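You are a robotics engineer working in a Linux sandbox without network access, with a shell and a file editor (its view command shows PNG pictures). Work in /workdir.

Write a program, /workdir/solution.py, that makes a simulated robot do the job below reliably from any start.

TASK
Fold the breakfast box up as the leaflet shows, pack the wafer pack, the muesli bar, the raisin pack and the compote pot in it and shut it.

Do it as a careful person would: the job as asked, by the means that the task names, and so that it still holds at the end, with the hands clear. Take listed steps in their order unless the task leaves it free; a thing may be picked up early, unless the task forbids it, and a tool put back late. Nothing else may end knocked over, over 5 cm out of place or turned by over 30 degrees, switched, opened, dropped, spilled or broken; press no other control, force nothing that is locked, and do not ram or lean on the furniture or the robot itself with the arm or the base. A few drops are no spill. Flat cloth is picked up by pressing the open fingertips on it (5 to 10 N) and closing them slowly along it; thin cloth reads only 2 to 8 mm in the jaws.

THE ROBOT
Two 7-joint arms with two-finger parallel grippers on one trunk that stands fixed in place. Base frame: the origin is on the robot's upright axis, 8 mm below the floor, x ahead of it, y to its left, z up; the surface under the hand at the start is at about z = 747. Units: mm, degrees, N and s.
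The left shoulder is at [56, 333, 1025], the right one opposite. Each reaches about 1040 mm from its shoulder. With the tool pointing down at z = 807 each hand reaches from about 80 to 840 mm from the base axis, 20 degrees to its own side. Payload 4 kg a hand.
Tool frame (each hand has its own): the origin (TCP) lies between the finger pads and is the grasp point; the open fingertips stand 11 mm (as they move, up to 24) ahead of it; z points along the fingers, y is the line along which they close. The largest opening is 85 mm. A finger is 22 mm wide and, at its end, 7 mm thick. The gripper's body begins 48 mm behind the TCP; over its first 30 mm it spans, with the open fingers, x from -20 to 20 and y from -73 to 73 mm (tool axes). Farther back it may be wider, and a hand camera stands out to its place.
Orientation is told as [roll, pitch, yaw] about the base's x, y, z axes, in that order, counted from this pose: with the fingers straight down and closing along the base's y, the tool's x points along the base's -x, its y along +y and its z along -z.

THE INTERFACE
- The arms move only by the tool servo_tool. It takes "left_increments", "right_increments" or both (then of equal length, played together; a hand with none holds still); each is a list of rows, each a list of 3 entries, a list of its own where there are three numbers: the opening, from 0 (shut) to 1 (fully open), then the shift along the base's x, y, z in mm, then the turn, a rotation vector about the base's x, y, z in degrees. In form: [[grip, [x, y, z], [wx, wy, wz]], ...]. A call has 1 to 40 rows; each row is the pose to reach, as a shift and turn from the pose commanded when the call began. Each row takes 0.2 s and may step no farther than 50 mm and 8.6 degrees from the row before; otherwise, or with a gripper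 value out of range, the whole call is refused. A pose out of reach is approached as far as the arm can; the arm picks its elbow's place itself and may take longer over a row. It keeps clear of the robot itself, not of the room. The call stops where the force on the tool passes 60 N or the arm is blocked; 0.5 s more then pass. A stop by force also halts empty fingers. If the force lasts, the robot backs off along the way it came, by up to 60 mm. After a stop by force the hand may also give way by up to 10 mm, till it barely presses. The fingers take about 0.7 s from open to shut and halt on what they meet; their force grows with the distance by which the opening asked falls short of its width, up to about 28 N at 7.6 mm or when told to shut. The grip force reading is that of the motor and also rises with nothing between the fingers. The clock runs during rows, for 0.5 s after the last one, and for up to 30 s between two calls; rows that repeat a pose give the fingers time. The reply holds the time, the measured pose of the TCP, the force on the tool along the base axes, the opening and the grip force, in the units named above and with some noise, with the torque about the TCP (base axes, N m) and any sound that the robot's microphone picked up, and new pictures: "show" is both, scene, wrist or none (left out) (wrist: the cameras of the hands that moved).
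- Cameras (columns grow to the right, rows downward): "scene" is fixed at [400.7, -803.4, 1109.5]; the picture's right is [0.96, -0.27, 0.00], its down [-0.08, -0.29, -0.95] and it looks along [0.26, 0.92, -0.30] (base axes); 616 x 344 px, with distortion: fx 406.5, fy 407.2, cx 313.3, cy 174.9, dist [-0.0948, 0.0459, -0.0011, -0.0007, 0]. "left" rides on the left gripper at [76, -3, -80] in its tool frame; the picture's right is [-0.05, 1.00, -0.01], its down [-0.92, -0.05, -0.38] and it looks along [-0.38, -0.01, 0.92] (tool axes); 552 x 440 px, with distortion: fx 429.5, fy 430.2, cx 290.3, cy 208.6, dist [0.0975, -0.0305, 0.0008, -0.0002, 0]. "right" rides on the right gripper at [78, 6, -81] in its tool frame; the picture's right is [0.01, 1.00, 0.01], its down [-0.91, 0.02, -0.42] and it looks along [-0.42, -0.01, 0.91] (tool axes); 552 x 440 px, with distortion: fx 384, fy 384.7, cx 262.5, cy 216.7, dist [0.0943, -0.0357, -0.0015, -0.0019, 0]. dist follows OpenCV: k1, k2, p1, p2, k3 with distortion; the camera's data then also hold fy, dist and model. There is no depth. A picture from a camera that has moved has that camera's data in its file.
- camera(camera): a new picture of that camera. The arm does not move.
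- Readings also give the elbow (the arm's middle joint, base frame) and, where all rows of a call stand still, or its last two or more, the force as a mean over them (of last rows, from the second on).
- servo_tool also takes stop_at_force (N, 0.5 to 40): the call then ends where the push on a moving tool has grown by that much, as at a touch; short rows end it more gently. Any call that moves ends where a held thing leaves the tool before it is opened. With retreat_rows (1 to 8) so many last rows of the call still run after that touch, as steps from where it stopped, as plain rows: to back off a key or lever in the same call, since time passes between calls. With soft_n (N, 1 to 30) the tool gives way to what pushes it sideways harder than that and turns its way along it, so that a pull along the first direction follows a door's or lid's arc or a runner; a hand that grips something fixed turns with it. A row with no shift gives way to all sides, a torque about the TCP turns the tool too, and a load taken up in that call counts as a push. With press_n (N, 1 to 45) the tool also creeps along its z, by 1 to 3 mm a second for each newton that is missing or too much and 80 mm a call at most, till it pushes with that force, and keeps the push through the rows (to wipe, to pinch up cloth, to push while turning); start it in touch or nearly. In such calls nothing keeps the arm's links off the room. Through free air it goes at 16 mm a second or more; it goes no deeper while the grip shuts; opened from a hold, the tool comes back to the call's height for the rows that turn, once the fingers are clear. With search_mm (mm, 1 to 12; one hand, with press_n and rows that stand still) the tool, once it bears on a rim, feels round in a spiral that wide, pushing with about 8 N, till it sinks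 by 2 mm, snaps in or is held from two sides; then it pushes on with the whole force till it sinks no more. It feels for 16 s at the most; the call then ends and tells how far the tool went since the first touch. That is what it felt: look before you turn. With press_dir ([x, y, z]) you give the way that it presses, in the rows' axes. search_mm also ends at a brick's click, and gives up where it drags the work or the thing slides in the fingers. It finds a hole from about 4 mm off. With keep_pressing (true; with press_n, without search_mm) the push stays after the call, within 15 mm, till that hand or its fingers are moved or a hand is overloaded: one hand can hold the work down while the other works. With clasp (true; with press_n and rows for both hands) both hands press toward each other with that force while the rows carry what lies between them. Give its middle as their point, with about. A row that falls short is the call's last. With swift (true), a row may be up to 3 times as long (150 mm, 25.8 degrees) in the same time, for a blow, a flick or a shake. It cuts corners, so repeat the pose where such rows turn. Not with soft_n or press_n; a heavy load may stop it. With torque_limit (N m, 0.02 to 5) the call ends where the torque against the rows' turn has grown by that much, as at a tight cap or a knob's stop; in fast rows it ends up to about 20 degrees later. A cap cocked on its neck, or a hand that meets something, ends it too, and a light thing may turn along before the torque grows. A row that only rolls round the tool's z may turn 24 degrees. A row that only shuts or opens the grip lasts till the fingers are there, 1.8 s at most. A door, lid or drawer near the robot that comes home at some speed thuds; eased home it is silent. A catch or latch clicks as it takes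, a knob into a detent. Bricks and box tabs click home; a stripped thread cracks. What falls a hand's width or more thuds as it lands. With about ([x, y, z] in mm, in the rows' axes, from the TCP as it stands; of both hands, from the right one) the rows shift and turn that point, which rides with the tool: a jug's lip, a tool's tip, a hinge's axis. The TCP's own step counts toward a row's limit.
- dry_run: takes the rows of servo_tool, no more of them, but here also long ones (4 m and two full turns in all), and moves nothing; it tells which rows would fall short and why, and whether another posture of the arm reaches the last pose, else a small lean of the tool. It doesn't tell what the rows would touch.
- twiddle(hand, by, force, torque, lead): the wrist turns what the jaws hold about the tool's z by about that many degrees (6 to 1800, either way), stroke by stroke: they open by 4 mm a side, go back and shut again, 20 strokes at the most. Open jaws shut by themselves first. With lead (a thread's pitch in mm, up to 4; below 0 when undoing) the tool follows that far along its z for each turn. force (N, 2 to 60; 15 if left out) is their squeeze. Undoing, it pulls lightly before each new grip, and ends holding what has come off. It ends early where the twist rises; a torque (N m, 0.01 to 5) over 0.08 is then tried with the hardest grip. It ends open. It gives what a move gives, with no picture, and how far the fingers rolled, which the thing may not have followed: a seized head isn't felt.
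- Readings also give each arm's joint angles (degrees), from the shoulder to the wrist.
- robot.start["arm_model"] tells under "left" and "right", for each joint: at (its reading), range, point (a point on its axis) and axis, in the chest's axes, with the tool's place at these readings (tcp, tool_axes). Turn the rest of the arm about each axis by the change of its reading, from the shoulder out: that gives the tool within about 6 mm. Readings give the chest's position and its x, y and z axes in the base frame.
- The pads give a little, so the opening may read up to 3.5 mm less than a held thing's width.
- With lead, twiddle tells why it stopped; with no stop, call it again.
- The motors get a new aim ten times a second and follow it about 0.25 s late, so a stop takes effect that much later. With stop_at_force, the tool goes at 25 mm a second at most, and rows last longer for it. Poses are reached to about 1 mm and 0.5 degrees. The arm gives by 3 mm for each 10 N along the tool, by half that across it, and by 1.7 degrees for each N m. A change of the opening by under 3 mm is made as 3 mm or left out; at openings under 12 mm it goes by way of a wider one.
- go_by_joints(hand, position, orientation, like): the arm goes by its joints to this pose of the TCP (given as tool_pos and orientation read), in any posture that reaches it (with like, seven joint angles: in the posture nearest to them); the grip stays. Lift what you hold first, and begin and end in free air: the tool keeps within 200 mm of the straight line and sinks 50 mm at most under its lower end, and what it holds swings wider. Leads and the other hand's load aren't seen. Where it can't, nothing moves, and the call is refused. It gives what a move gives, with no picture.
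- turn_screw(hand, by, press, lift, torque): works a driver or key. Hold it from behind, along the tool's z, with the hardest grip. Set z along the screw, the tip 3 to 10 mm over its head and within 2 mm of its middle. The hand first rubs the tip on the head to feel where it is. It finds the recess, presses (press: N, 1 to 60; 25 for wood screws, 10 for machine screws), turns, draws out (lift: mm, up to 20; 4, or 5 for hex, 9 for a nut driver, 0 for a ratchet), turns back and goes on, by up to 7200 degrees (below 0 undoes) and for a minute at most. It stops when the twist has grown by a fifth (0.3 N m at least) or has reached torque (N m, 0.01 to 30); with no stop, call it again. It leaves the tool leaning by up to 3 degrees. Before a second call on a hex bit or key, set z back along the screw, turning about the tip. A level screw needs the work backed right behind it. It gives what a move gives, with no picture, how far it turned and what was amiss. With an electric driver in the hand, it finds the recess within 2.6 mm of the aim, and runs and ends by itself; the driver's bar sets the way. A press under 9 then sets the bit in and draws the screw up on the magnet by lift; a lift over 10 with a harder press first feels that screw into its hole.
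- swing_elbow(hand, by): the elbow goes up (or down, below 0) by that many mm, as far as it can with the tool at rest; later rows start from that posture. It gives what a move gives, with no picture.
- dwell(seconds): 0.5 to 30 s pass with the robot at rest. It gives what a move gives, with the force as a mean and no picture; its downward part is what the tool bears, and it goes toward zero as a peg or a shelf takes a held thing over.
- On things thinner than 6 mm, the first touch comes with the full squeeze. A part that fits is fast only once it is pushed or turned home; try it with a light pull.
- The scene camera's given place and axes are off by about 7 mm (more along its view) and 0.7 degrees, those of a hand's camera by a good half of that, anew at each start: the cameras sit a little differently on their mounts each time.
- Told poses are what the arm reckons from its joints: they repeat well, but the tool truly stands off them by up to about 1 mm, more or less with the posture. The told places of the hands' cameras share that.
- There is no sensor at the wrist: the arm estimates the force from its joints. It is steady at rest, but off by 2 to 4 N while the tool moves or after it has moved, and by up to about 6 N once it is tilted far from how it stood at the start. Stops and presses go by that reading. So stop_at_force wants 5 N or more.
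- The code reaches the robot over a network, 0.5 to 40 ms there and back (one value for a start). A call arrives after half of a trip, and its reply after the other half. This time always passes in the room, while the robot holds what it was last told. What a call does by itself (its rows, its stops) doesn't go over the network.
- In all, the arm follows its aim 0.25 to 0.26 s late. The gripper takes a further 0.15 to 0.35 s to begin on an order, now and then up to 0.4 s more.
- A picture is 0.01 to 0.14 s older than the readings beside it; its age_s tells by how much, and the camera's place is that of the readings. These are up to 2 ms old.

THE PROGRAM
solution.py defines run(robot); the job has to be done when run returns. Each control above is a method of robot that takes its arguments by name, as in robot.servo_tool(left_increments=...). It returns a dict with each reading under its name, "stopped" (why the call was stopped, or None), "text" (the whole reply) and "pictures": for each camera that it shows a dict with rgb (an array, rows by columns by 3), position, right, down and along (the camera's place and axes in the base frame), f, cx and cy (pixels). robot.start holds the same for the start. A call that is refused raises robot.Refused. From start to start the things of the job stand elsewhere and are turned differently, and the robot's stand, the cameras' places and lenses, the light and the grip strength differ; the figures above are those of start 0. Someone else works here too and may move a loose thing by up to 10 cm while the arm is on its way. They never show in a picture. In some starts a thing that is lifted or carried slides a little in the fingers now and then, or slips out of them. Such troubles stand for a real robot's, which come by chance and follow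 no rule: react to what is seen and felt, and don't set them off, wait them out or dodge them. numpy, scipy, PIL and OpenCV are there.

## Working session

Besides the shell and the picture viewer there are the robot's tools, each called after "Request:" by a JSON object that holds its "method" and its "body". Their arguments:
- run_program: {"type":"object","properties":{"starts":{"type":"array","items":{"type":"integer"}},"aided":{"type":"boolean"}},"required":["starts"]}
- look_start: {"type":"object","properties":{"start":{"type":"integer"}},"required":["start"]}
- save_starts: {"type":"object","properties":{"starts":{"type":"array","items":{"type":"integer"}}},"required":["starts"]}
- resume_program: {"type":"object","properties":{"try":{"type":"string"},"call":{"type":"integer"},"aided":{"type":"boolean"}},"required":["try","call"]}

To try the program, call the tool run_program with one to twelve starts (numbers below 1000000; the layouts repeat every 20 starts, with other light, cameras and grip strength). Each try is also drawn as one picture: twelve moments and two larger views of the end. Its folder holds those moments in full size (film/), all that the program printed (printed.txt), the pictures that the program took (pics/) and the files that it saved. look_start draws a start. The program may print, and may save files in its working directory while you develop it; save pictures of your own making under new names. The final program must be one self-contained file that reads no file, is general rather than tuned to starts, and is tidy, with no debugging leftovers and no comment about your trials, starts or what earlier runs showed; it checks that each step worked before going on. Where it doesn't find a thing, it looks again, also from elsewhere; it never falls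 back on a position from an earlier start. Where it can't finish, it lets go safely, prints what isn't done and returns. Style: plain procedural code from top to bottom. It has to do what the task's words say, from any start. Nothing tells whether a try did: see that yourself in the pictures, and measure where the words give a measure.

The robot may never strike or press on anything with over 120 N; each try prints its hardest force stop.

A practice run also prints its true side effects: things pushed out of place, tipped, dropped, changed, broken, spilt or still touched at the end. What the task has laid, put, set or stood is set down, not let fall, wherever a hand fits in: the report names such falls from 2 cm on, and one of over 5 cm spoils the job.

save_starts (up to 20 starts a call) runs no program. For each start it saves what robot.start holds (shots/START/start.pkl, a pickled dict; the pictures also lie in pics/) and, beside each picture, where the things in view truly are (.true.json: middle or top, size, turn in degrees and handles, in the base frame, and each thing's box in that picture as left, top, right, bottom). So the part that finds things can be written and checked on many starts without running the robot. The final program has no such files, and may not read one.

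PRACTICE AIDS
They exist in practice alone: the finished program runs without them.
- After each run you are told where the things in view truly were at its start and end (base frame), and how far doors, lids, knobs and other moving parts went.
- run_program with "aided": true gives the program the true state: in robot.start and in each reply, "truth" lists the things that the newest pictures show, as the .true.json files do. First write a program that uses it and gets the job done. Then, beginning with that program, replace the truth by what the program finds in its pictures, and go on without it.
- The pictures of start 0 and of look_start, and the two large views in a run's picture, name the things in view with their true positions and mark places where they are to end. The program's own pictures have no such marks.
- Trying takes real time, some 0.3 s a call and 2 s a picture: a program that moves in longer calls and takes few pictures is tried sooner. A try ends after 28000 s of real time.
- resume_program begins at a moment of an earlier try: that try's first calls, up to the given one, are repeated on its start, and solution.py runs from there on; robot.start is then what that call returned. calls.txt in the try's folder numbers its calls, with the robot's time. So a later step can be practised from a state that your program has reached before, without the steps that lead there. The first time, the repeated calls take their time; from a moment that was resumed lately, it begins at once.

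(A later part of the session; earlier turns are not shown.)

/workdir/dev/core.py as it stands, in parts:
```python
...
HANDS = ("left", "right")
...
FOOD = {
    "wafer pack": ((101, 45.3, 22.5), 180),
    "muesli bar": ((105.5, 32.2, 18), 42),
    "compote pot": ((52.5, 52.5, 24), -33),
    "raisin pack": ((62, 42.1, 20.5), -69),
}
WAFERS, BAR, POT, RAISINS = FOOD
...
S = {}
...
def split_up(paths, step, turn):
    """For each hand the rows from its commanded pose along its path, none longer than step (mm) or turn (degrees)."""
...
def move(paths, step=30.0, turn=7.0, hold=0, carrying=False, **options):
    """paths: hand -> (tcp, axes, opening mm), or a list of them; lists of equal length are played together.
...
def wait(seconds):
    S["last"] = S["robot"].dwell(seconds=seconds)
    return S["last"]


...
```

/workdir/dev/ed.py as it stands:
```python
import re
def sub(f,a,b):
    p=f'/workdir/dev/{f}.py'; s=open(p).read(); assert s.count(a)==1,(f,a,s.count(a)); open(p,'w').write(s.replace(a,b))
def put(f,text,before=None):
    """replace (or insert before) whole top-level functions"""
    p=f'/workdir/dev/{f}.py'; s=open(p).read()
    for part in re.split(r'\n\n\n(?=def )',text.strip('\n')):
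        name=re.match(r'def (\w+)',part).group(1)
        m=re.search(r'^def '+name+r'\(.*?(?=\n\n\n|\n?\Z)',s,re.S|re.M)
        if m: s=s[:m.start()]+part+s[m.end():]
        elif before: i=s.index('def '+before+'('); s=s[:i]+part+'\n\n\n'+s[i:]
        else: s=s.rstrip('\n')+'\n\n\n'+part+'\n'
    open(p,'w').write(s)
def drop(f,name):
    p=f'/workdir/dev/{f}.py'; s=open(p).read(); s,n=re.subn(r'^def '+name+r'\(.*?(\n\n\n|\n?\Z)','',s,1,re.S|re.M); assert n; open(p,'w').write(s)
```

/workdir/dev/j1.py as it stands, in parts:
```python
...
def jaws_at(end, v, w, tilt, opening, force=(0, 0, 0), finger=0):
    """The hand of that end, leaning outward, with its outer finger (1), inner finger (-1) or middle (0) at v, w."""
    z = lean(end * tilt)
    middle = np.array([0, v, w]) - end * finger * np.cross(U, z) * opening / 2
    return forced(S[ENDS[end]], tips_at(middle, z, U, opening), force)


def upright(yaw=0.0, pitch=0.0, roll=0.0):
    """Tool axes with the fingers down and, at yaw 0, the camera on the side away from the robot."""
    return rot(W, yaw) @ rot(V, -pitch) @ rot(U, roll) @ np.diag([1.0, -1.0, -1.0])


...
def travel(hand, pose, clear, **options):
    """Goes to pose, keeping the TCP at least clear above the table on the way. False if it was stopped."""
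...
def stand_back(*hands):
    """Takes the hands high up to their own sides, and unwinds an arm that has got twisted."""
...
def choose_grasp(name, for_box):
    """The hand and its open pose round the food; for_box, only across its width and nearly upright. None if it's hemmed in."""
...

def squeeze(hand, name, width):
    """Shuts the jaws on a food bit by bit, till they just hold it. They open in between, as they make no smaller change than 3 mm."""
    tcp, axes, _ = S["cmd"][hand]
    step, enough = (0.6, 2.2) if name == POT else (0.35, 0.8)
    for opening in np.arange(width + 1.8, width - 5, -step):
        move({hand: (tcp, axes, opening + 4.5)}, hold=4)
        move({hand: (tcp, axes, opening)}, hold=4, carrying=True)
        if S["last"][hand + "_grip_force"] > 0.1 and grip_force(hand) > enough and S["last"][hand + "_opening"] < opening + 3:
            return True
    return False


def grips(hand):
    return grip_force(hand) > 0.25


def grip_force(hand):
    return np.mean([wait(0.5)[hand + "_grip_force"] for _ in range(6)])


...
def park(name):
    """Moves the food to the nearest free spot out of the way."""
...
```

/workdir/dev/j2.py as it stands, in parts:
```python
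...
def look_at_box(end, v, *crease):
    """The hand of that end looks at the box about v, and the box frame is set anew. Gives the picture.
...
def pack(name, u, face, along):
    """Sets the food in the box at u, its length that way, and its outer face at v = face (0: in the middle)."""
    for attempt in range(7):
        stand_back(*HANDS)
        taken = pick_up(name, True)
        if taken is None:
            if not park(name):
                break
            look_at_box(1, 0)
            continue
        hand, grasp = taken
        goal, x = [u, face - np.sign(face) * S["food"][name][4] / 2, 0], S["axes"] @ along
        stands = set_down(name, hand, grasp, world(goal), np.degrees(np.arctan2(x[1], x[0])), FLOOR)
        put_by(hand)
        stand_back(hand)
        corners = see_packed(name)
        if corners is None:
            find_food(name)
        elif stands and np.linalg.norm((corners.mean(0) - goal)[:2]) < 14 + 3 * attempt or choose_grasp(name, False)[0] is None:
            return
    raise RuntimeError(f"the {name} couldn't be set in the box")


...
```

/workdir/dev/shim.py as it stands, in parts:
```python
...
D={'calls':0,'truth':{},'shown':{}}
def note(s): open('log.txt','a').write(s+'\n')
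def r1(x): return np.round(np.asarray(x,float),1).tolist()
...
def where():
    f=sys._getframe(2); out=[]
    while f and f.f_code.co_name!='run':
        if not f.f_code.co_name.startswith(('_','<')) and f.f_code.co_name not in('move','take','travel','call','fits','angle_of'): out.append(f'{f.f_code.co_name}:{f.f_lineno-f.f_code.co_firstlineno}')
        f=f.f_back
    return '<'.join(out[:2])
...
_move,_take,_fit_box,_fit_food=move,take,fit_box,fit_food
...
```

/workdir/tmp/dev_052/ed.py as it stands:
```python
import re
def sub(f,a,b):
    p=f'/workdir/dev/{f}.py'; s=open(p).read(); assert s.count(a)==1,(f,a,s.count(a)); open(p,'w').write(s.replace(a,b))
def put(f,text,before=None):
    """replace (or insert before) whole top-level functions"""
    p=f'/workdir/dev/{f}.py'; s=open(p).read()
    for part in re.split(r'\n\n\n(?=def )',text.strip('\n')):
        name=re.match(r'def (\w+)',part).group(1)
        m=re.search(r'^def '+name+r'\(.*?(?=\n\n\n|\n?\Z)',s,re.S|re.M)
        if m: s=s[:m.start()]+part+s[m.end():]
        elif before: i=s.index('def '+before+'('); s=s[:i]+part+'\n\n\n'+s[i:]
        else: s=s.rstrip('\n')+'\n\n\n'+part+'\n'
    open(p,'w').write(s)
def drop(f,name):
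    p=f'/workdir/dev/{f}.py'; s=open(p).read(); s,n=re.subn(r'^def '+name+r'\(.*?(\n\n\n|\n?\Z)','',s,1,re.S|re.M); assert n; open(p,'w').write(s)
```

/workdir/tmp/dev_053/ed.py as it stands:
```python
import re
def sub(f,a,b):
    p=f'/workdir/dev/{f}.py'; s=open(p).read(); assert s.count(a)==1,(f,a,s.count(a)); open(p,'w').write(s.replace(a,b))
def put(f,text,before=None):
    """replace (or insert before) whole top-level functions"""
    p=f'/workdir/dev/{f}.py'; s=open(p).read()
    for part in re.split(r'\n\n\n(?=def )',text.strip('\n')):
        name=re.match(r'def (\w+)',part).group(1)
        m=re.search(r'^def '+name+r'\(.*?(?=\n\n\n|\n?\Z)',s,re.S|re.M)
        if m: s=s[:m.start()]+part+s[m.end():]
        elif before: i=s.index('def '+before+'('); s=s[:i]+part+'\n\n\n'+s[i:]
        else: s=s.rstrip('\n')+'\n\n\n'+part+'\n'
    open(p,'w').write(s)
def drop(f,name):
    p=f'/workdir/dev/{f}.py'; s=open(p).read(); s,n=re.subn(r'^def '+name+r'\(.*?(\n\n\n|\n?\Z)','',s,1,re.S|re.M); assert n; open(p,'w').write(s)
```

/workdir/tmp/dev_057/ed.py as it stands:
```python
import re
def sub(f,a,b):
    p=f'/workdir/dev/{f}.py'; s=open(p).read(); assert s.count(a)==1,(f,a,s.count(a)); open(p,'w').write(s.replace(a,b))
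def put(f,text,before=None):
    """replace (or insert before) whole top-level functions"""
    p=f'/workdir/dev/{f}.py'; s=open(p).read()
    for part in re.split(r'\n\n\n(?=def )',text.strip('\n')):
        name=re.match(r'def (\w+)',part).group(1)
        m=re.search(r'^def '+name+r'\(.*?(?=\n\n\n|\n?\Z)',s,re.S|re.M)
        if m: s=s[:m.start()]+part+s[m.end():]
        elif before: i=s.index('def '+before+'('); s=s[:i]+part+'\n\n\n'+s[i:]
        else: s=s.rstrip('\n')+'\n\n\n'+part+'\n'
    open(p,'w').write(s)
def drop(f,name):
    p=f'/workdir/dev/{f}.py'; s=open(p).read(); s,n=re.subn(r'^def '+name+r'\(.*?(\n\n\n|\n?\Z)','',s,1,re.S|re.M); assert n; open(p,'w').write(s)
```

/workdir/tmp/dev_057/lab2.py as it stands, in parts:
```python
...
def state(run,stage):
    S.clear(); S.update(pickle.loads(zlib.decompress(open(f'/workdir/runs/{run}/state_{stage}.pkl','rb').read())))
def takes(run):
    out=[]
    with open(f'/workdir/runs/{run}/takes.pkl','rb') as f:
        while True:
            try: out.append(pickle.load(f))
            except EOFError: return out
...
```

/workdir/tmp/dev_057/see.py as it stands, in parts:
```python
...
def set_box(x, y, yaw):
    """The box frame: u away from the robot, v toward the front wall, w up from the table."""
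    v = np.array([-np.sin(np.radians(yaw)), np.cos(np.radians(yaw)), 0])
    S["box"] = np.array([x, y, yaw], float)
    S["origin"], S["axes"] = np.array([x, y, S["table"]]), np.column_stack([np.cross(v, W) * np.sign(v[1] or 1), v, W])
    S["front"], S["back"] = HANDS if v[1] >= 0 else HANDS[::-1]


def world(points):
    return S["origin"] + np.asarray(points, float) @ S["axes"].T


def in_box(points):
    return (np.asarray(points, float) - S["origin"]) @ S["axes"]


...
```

```bash
cd /workdir && grep 'f pick_up.*compot' runs/058_start26/log.txt runs/058_start31/log.txt | cut -c1-150; grep -B14 '!! pass_over' runs/058_start26/log.txt | grep 'squeeze:6' | cut -c1-120; python3 - <<'E'
import sys; sys.path.insert(0,'dev')
from ed import *
put('j1','''def squeeze(hand, name, width):
    """Shuts the jaws on a food. A soft one is just held: they shut bit by bit and open in between, as they make no smaller change than 3 mm."""
    tcp, axes, _ = S["cmd"][hand]
    for opening in [width - 5] if name == POT else np.arange(width + 1.8, width - 5, -0.35):
        move({hand: (tcp, axes, opening + (9 if name == POT else 4.5))}, hold=4)
        move({hand: (tcp, axes, opening)}, hold=4, carrying=True)
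        if S["last"][hand + "_grip_force"] > 0.1 and grip_force(hand) > 0.8 and S["last"][hand + "_opening"] < width + 4:
            return True
    return False
''')
E
cat > dev/x1.py <<'E'
def pot_test():
    for h in HANDS: S['cmd'][h]=(*S['cmd'][h][:2],85.0)
    pack(POT,6,44,U)
STEPS=[raise_lid,pot_test]
E
python3 - <<'E'
import sys; sys.path.insert(0,'/workdir/dev')
from lab2 import *
t=[t for t in takes('058_start26') if 'compote pot' in t['truth']][-1]; print(t['truth']['compote pot'])
E
```

```text
runs/058_start26/log.txt:f pick_up:8<pack:4 c464 compot q=1.28 [535, -438, 0, 55, 55] uv[62.2, -542.5] err [-1.2, -0.0] w-0.1
runs/058_start26/log.txt:f pick_up:8<pack:4 c528 compot q=1.27 [530, -406, 0, 55, 55] uv[57.7, -510.0] err [-1.0, -0.6] w-0.1
runs/058_start31/log.txt:f pick_up:8<pack:4 c500 compot q=0.99 [518, -424, 0, 52, 52] uv[83.4, -520.2] err [1.0, -2.6] w-0.5
runs/058_start31/log.txt:f pick_up:8<pack:4 c562 compot q=0.99 [544, -337, 0, 52, 52] uv[111.6, -434.4] err [0.6, -2.2] w-0.5
m squeeze:6<pick_up:19 c474 t=856 r[62.5, -542.6, 5.2] F[-1, -1, 0] o55.4 g0
m squeeze:6<pick_up:19 c476 t=859 r[62.5, -542.6, 4.9] F[-1, -1, 0] o54.2 g0
m squeeze:6<pick_up:19 c478 t=863 r[62.5, -542.6, 4.9] F[-1, -1, 0] o54.2 g0
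m squeeze:6<pick_up:19 c480 t=866 r[62.5, -542.7, 4.8] F[-1, -1, -1] o53.4 g1
m squeeze:6<pick_up:19 c488 t=876 r[62.5, -542.7, 4.8] F[-1, -1, 0] o53.0 g2
m squeeze:6<pick_up:19 c496 t=885 r[62.4, -542.7, 4.9] F[-1, -1, 0] o52.6 g2
{'name': 'compote pot', 'centre': [466.0, 125.0, 747.0], 'size': [55.0, 55.0, 25.0], 'yaw': -121.0, 'tilt': 0, 'foot_top_z': [735.0, 760.0]}
```

```bash
cd /workdir && ./M -r 058_start26 raise_lid -t 058_start26 464 -e x1
```

```text
try 058_start26 call 464
```

Request:
{"method": "resume_program", "body": {"try": "058_start26", "call": 464, "aided": true}}

```text
start 26: the program ran to its end; ended at 909 s after 47 calls; force stops 0; side effects: none; picture: runs/059_start26/film.png
truly, at the start (base frame, mm): breakfast box middle [523.0, -23.0, 733.0], turned -166.0 degrees; wafer pack middle [486.0, 345.0, 743.0], turned 139.0 degrees; breakfast box inside top [523.0, -25.0, 735.0], turned -166.0 degrees; muesli bar middle [717.0, 319.0, 740.0], turned -93.0 degrees; raisin pack middle [751.0, -417.0, 742.0], turned -19.0 degrees; compote pot middle [536.0, -438.0, 744.0], turned -125.0 degrees; breakfast box inner wall middle [482.0, 145.0, 733.0], turned to -0.0 degrees (shut 90.0, open 0.0); breakfast box wall top middle [489.0, 116.0, 733.0], turned to -0.0 degrees (shut 90.0, open 0.0); breakfast box front wall middle [496.0, 87.0, 733.0], turned to -0.0 degrees (shut 90.0, open 0.0); breakfast box left front ear middle [616.0, 115.0, 733.0], turned to -0.0 degrees (shut 90.0, open 0.0); breakfast box right lid wing middle [466.0, -268.0, 733.0], turned to 0.0 degrees (shut 90.0, open 0.0); breakfast box lid middle [575.0, -238.0, 733.0], turned to 0.0 degrees (shut 90.0, open 0.0); breakfast box back wall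 middle [550.0, -133.0, 733.0], turned to -0.0 degrees (shut 90.0, open 0.0); breakfast box right back ear middle [430.0, -162.0, 733.0], turned to 0.0 degrees (shut 90.0, open 0.0); breakfast box right front ear middle [377.0, 57.0, 733.0], turned to -0.0 degrees (shut 90.0, open 0.0); breakfast box left side middle [642.0, 6.0, 733.0], turned to 0.0 degrees (shut 90.0, open 0.0)
truly, at the end (base frame, mm): breakfast box middle [461.0, 102.0, 733.0], turned -179.0 degrees; wafer pack middle [403.0, 104.0, 746.0], turned -89.0 degrees; breakfast box inside top [461.0, 101.0, 735.0], turned -179.0 degrees; muesli bar middle [521.0, 105.0, 743.0], turned -88.0 degrees; raisin pack middle [467.0, 52.0, 745.0], turned 1.0 degrees; compote pot middle [466.0, 120.0, 747.0], turned -122.0 degrees; breakfast box wall top middle [459.0, 186.0, 786.0], turned to 88.7 degrees (shut 90.0, open 0.0); breakfast box left front ear middle [527.0, 187.0, 760.0], turned to 89.6 degrees (shut 90.0, open 0.0); breakfast box inner wall middle [459.0, 182.0, 760.0], turned to 90.5 degrees (shut 90.0, open 0.0); breakfast box front wall middle [459.0, 189.0, 760.0], turned to 89.5 degrees (shut 90.0, open 0.0); breakfast box left side middle [558.0, 105.0, 760.0], turned to 89.2 degrees (shut 90.0, open 0.0); breakfast box left lid wing middle [554.0, -66.0, 843.0], turned to 98.1 degrees (shut 90.0, open 0.0); breakfast box left back ear middle [531.0, 19.0, 760.0], turned to 85.4 degrees (shut 90.0, open 0.0); breakfast box right side middle [364.0, 100.0, 760.0], turned to 89.3 degrees (shut 90.0, open 0.0); short divider middle [481.0, -655.0, 755.0], turned -4.0 degrees; breakfast box lid middle [465.0, -81.0, 827.0], turned to 7.3 degrees (shut 90.0, open 0.0)
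truly, parts that move: breakfast box inner wall turns from 90 (shut) to 0 (open) degrees: -0 at the start, -0 to 108.6 on the way, 90.5 at the end; breakfast box wall top turns from 90 (shut) to 0 (open) degrees: -0 at the start, -0.2 to 103.6 on the way, 88.7 at the end; breakfast box front wall turns from 90 (shut) to 0 (open) degrees: -0 at the start, -0 to 90.9 on the way, 89.5 at the end; breakfast box left front ear turns from 90 (shut) to 0 (open) degrees: -0 at the start, -37.5 to 146.4 on the way, 89.6 at the end; breakfast box right lid wing turns from 90 (shut) to 0 (open) degrees: 0 at the start, 0 to 164.9 on the way, 95.4 at the end; breakfast box lid turns from 90 (shut) to 0 (open) degrees: 0 at the start, 0 to 21.1 on the way, 7.3 at the end; breakfast box back wall turns from 90 (shut) to 0 (open) degrees: -0 at the start, -0 to 90.5 on the way, 39.6 at the end; breakfast box right back ear turns from 90 (shut) to 0 (open) degrees: 0 at the start, -41.8 to 148.8 on the way, 85.4 at the end
```

```bash
cd /workdir && WD=130 ./G '.' | head -40
```

```text
# 059_start26
m stand_back:3<pack:3 c465 t=841 l[9.7, 384.9, 288.8] F[0, 1, 0] o85.0 g0 r[-12.6, -588.3, 289.7] F[0, 0, -1] o85.0 g0
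m pass_over:8<pick_up:6 c466 t=845 r[54.8, -467.1, 86.7] F[0, 1, -3] o85.0 g0
f pick_up:8<pack:4 c467 compot q=0.21 [552, -387, 0, 50, 50] uv[80.3, -492.1] err [15.6, 50.8] w-4.9
m stand_back:3<find_food:2 c468 t=847 l[9.8, 384.5, 288.6] F[1, 1, 0] o85.0 g0 r[-13.6, -588.3, 290.0] F[0, 1, -1] o85.0 g0
m close_up:5<find_food:7 c469 t=849 r[73.9, -442.6, 287.3] F[0, 0, 1] o85.0 g0
f spot_food:2<close_up:6 c470 compot q=1.25 [535, -437, 0, 55, 55] uv[62.3, -541.7] err [-1.2, 0.8] w-0.1
m stand_back:3<close_up:7 c471 t=852 r[-13.1, -588.0, 290.0] F[1, 0, 0] o85.0 g0
m pass_over:8<pick_up:6 c472 t=855 r[62.9, -541.4, 86.1] F[1, 1, -1] o85.0 g0
f pick_up:8<pack:4 c473 compot q=1.28 [535, -438, 0, 55, 55] uv[62.2, -542.5] err [-1.2, -0.0] w-0.1
m pick_up:17<pack:4 c474 t=856 r[62.5, -542.1, 39.0] F[0, 1, 2] o71.4 g0
m pick_up:18<pack:4 c475 t=858 r[62.1, -542.6, 11.1] F[-2, 0, 1] o71.4 g0
m squeeze:4<pick_up:19 c476 t=860 r[62.0, -542.6, 7.9] F[-2, 0, 1] o59.3 g0
m squeeze:5<pick_up:19 c477 t=862 r[62.0, -542.6, 6.7] F[-2, 0, 2] o52.6 g5
m pick_up:21<pack:4 c484 t=869 r[62.4, -542.5, 18.9] F[2, 1, -3] o52.3 g5
m pass_over:8<set_down:4 c491 t=882 r[6.3, 17.2, 40.7] F[0, 0, -1] o52.3 g7
m set_down:7<pack:12 c498 t=890 r[6.2, 16.7, 18.9] F[2, 0, -2] o52.3 g7
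!! set_down:7<pack:12 stopped in row 7 (right hand): the force on the tool changed by as much as was asked; the commanded pose now
m put_by:5<pack:13 c505 t=898 r[6.4, 16.7, 16.2] F[1, 1, -1] o51.9 g6
!! put_by:5<pack:13 stopped in row 3 (right hand): the force on the tool changed by as much as was asked; the commanded pose now l
m release:2<put_by:6 c506 t=899 r[6.4, 16.7, 18.4] F[1, 1, -1] o61.6 g0
m release:4<put_by:6 c507 t=901 r[6.4, 16.3, 88.9] F[-1, 0, -3] o61.6 g0
m stand_back:3<pack:14 c508 t=905 r[-14.6, -589.0, 288.8] F[0, 1, -1] o85.0 g0
m look_at_box:16<see_packed:2 c509 t=908 l[62.0, 71.7, 291.2] F[1, 1, 2] o85.0 g0
b look_at_box:18<see_packed:2 c510 q=0.84 [459.6, 102.9, 1.4] Rs=89 Ls=89 Rfe=90 Lfe=90 Lbe=85 Fw=90 Top=89 In=90 Bw=40 Lid=7 Rw=9
f see_packed:3<pack:15 c510 compot q=1.23 [465, 120, 0, 54, 54] uv[5.6, 17.3] err [-1.2, 0.3] w-0.9
== pot_test c511 t=909
```

```bash
cd /workdir && cat > dev/x1.py <<'E'
def squeeze(hand,name,width):
    tcp,axes,_=S['cmd'][hand]
    for gap in (9,4.5,14):
        s=f'gap {gap}'
        for opening in np.arange(width,width-9,-.7):
            _move({hand:(tcp,axes,max(opening+gap,width+(0 if gap<5 else 3)))},hold=4,carrying=True)
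            r=_move({hand:(tcp,axes,opening)},hold=4,carrying=True)
            f=[wait(.5)[hand+'_grip_force'] for _ in range(5)]
            s+=f" | {opening:.1f}{'*' if r['stopped'] else ''} {r[hand+'_opening']}>{S['last'][hand+'_opening']}/{np.mean(f):.1f}~{np.std(f):.1f}"
        note('T'+s)
    r=_move({hand:(tcp,axes,0)},hold=6); note(f"T full {r[hand+'_opening']} {r[hand+'_grip_force']}"); wait(3)
    raise RuntimeError('end')
def pot_test():
    for h in HANDS: S['cmd'][h]=(*S['cmd'][h][:2],85.0)
    pack(POT,6,44,U)
STEPS=[raise_lid,pot_test]
E
./M -r 058_start26 raise_lid -t 058_start26 464 -e x1
```

```text
try 058_start26 call 464
```

Request:
{"method": "resume_program", "body": {"try": "058_start26", "call": 464}}

```text
start 26: the program ran to its end; ended at 1205 s after 286 calls; force stops 0; side effects: bb compote is still touched; picture: runs/060_start26/film.png
truly, at the start (base frame, mm): breakfast box middle [523.0, -23.0, 733.0], turned -166.0 degrees; wafer pack middle [486.0, 345.0, 743.0], turned 139.0 degrees; breakfast box inside top [523.0, -25.0, 735.0], turned -166.0 degrees; muesli bar middle [717.0, 319.0, 740.0], turned -93.0 degrees; raisin pack middle [751.0, -417.0, 742.0], turned -19.0 degrees; compote pot middle [536.0, -438.0, 744.0], turned -125.0 degrees; breakfast box inner wall middle [482.0, 145.0, 733.0], turned to -0.0 degrees (shut 90.0, open 0.0); breakfast box wall top middle [489.0, 116.0, 733.0], turned to -0.0 degrees (shut 90.0, open 0.0); breakfast box front wall middle [496.0, 87.0, 733.0], turned to -0.0 degrees (shut 90.0, open 0.0); breakfast box left front ear middle [616.0, 115.0, 733.0], turned to -0.0 degrees (shut 90.0, open 0.0); breakfast box right lid wing middle [466.0, -268.0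, 733.0], turned to 0.0 degrees (shut 90.0, open 0.0); breakfast box lid middle [575.0, -238.0, 733.0], turned to 0.0 degrees (shut 90.0, open 0.0); breakfast box back wall middle [550.0, -133.0, 733.0], turned to -0.0 degrees (shut 90.0, open 0.0); breakfast box right back ear middle [430.0, -162.0, 733.0], turned to 0.0 degrees (shut 90.0, open 0.0); breakfast box right front ear middle [377.0, 57.0, 733.0], turned to -0.0 degrees (shut 90.0, open 0.0); breakfast box left side middle [642.0, 6.0, 733.0], turned to 0.0 degrees (shut 90.0, open 0.0)
truly, at the end (base frame, mm): wafer pack middle [403.0, 104.0, 746.0], turned -89.0 degrees; compote pot middle [538.0, -438.0, 744.0], turned -124.0 degrees; short divider middle [481.0, -655.0, 755.0], turned -4.0 degrees; long divider middle [478.0, -694.0, 755.0], turned -4.0 degrees; short divider middle [475.0, -733.0, 755.0], turned -4.0 degrees; divider holder middle [475.0, -733.0, 739.0], turned -94.0 degrees; long divider middle [472.0, -771.0, 755.0], turned -4.0 degrees; breakfast box lid flap middle [467.0, -136.0, 908.0], turned to 44.3 degrees (shut 90.0, open 0.0); breakfast box lid middle [465.0, -81.0, 827.0], turned to 7.3 degrees (shut 90.0, open 0.0); short divider middle [469.0, -810.0, 755.0], turned -4.0 degrees; breakfast box wall top middle [459.0, 186.0, 786.0], turned to 88.7 degrees (shut 90.0, open 0.0); breakfast box inner wall middle [459.0, 182.0, 760.0], turned to 90.5 degrees (shut 90.0, open 0.0); breakfast box right lid wing middle [375.0, -70.0, 843.0], turned to 95.4 degrees (shut 90.0, open 0.0); breakfast box back wall middle [464.0, -5.0, 750.0], turned to 39.6 degrees (shut 90.0, open 0.0)
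truly, parts that move: breakfast box inner wall turns from 90 (shut) to 0 (open) degrees: -0 at the start, -0 to 90.5 on the way, 90.5 at the end; breakfast box wall top turns from 90 (shut) to 0 (open) degrees: -0 at the start, -0 to 88.7 on the way, 88.7 at the end; breakfast box front wall turns from 90 (shut) to 0 (open) degrees: -0 at the start, -0 to -0 on the way, -0 at the end; breakfast box left front ear turns from 90 (shut) to 0 (open) degrees: -0 at the start, -0 to -0 on the way, -0 at the end; breakfast box right lid wing turns from 90 (shut) to 0 (open) degrees: 0 at the start, 0 to 95.4 on the way, 95.4 at the end; breakfast box lid turns from 90 (shut) to 0 (open) degrees: 0 at the start, 0 to 7.3 on the way, 7.3 at the end; breakfast box back wall turns from 90 (shut) to 0 (open) degrees: -0 at the start, -0 to 39.6 on the way, 39.6 at the end; breakfast box right back ear turns from 90 (shut) to 0 (open) degrees: 0 at the start, 0 to 85.4 on the way, 85.4 at the end
```

```bash
cd /workdir && WD=900 ./G '^(T|XX)'
```

```text
# 060_start26
Tgap 9 | 54.9 55.4>55.4/0.1~0.0 | 54.2 54.2>54.2/0.1~0.0 | 53.5 53.4>53.4/0.3~0.1 | 52.8 53.4>53.4/0.4~0.2 | 52.1* 56.2>53.0/1.6~0.5 | 51.4* 59.3>52.6/3.0~0.2 | 50.7 52.3>52.3/4.8~0.4 | 50.0 52.3>52.3/6.0~0.2 | 49.3 51.9>51.9/7.7~0.2 | 48.6 51.9>51.9/9.0~0.3 | 47.9 51.5>51.5/11.7~0.1 | 47.2 51.1>51.1/13.8~0.2 | 46.5 51.1>51.1/15.8~0.1
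Tgap 4.5 | 54.9 55.4>55.4/0.1~0.1 | 54.2 53.8>53.8/0.0~0.0 | 53.5 53.0>53.0/0.5~0.1 | 52.8 53.4>53.4/0.2~0.1 | 52.1* 53.0>53.0/1.6~0.3 | 51.4* 52.6>52.6/2.4~0.7 | 50.7 52.3>52.3/4.8~0.3 | 50.0 52.3>52.3/5.9~0.4 | 49.3 51.9>51.9/7.8~0.3 | 48.6 51.9>51.9/9.1~0.4 | 47.9 51.5>51.5/11.6~0.3 | 47.2 51.1>51.1/14.4~0.4 | 46.5 51.1>51.1/15.5~0.3
Tgap 14 | 54.9 55.4>55.4/0.1~0.0 | 54.2 53.8>53.8/0.1~0.0 | 53.5 53.0>53.0/0.3~0.1 | 52.8 53.4>53.4/0.3~0.2 | 52.1 53.0>53.0/1.7~0.3 | 51.4 52.3>52.3/5.4~0.2 | 50.7 52.3>52.3/4.3~0.5 | 50.0 52.3>52.3/5.6~0.3 | 49.3 51.9>51.9/7.8~0.3 | 48.6 51.9>51.9/8.6~0.2 | 47.9 51.5>51.5/11.6~0.3 | 47.2 51.5>51.5/12.3~0.3 | 46.5 51.1>51.1/15.5~0.4
T full 50.3 29.1
XX pot_test RuntimeError('end')
```

```bash
cd /workdir && python3 - <<'E'
import sys; sys.path.insert(0,'dev')
from ed import *
put('j1','''def squeeze(hand, name, width):
    """Shuts the jaws on a food. A soft pack is only just held: they shut bit by bit, and open in between, as they make no change under 3 mm."""
    tcp, axes, _ = S["cmd"][hand]
    if name == POT:
        move({hand: (tcp, axes, width - 6)}, hold=4)
        return grips(hand)
    for opening in np.arange(width + 1.8, width - 5, -0.35):
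        move({hand: (tcp, axes, opening + 4.5)}, hold=4)
        reply = move({hand: (tcp, axes, opening)}, hold=4, carrying=True)
        if reply[hand + "_grip_force"] > 0.1 and grip_force(hand) > 0.8:
            return S["last"][hand + "_opening"] < opening + 3
    return False
''')
E
python3 - <<'E'
import sys,time; sys.path.insert(0,'/workdir/dev')
from lab2 import *
state('055_start14','raise_lid'); S['food'][BAR][:3]=649,142,302; print(choose_grasp(BAR,False))
# map of graspability round the box
for n in (BAR,POT,RAISINS):
    state('058_start26','raise_lid'); S['food']={n:S['food'][n]}
    print(n)
    for u in range(200,-121,-40):
        row=''
        for v in range(200,-381,-20):
            c=0
            for yaw in (0,45,90,135) if n!=POT else (0,):
                S['food'][n][:3]=*world([u,v,0])[:2],yaw
                c+=choose_grasp(n,False)[0] is not None
            row+=str(c)
        print(f'{u:5}',row)
E
```

```text
(None, None)
muesli bar
  200 444444444444444444444444444444
  160 444444444444444444444444444444
  120 444443321111121112111133444444
   80 444432100111000000000011334444
   40 444432123444432100000011234444
    0 444431113444443100000011234444
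  -40 444431113444431000000011134444
  -80 444442210111000000000022244444
 -120 444444433333333322223233344444
compote pot
  200 111111111111111111111111111111
  160 111111111111111111111111111111
  120 111111111111111110000011111111
   80 111111000111000000000001111111
   40 111111011111111000000001111111
    0 111111011111111000000001111111
  -40 111111001111111000000001111111
  -80 111111100111000000000001111111
 -120 111111111111111111111111111111
raisin pack
  200 444444444444444444444444444444
  160 444444444444444444444444444444
  120 444444422222222210000004444444
   80 444442000122000000000002444444
   40 444432013444432000000002444444
    0 444432024444442000000002444444
  -40 444432011444420000000002244444
  -80 444444000122000000000002444444
 -120 444444422222222232322444444444
```

```bash
cd /workdir && sed -i "s/m stand_back:1<find_food/m stand_back:3<find_food/" R && ./R 058 | grep -o '^058_start[0-9]*\|finds[0-9]*' | paste -s; for s in 22 33 34 36 37 39; do grep -B3 'stand_back:3<find_food' runs/058_start$s/log.txt | grep '^f' | cut -c1-120; done; python3 - <<'E'
import sys; sys.path.insert(0,'dev')
from ed import *
put('j2','''def draw_box_to(place):
    """Takes the box by its front wall and draws it over the table."""
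    hand = S["front"]
    look_at_box(1, 0)
    travel(hand, jaws_at(1, 83, 36, 0, 30), 130, step=30)
    move({hand: jaws_at(1, 83, 36, 0, 0)}, hold=4)
    set_box(*place)
    move({hand: jaws_at(1, 83, 36, 0, 0)}, step=8, turn=2)
    move({hand: jaws_at(1, 83, 36, 0, 30)}, hold=4)
    move({hand: jaws_at(1, 83, 110, 0, 30)})
    look_at_box(1, 0)
    stand_back(hand)


def fetch(name):
    """Lays a food where the fingers can take it upright. If it lies too close to the box, the box is drawn off it meanwhile."""
    home = S["box"]
    u, v, _ = in_box([*S["food"][name][:2], 0])
    away = S["axes"] @ (-20 * np.sign(u) * U if abs(v) < 87 else -50 * np.sign(v) * V)
    for k in (1, 2, 3):
        if park(name):
            break
        draw_box_to(home + k * away)
    else:
        if not park(name):
            raise RuntimeError(f"the fingers found no room round the {name}")
    if k > 1:
        draw_box_to(home)
    look_at_box(1, 0)
''','pack')
sub('j2','''            if not park(name):
                break
            look_at_box(1, 0)
            continue
''','''            fetch(name)
            continue
''')
E
cat > dev/x1.py <<'E'
_move2=move
def move(paths,**k):
    w=where(); f=sys._getframe(1)
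    if w.startswith('pass_over') and 'set_down' in w and f.f_back.f_back.f_code.co_name=='pack':
        name=f.f_back.f_locals['name']
        if 'rng' not in D:
            D['rng']=np.random.default_rng(int(abs(sum(S['start']['left_joint angles']))*10+S['start']['pictures']['left']['f']*10)+SEED)
            D['drops']={list(FOOD)[i]:D['rng'].uniform(.3,1) for i in D['rng'].permutation(4)[:2]}
        if name in D['drops']:
            t=D['drops'].pop(name); (h,way),=paths.items(); rows=split_up(paths,30,7)[h]; n=min(int(t*len(rows)),len(rows)-3)
            r=_move2({h:rows[:n]+[(p,a,o+7) for p,a,o in rows[n:n+3]]})
            note(f"DROP {name} c{D['calls']} at {r1(in_box(rows[n+1][0]))}")
            return {**r,'stopped':'row 1: the held thing left the tool'}
    return _move2(paths,**k)
SEED=0
E
./M -e x1
```

```text
058_start22	finds1	058_start26	finds1	058_start30	finds1	058_start31	finds1	058_start33	finds0	058_start34	finds1	058_start35	finds1	058_start36	finds0	058_start37	finds1	058_start39	finds0
f pick_up:8<park:3 c38 wafer  q=0.21 [470, 384, 358, 101, 45] uv[-140.2, -442.8] err [-83.4, 15.6] w-2.7
f spot_food:2<survey:32 c31 wafer  q=0.94 [728, 219, 166, 95, 43] uv[75.3, 310.7] err [-0.0, -0.8] w-0.4
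f spot_food:2<survey:32 c31 compot q=1.13 [686, -435, 0, 49, 49] uv[137.7, -341.7] err [0.6, 0.2] w-0.4
f spot_food:2<survey:32 c31 raisin q=1.12 [510, -489, 155, 63, 43] uv[-27.0, -423.4] err [1.0, 1.8] w-1.3
```

```bash
cd /workdir && python3 - <<'E'
import sys; sys.path.insert(0,'dev')
from ed import *
put('j2','''def fetch(name):
    """Lays a food where the fingers can take it upright. If it lies too close to the box, the box is drawn off it meanwhile."""
    if park(name):
        look_at_box(1, 0)
        return
    home, (u, v, _) = S["box"], in_box([*S["food"][name][:2], 0])
    away = S["axes"] @ (-20 * np.sign(u) * U if abs(v) < 87 else -50 * np.sign(v) * V)
    for k in (1, 2, 3):
        draw_box_to(home + k * away)
        if park(name):
            draw_box_to(home)
            return
    raise RuntimeError(f"the fingers found no room round the {name}")
''')
E
./M -e x1
```

```text
(no output)
```

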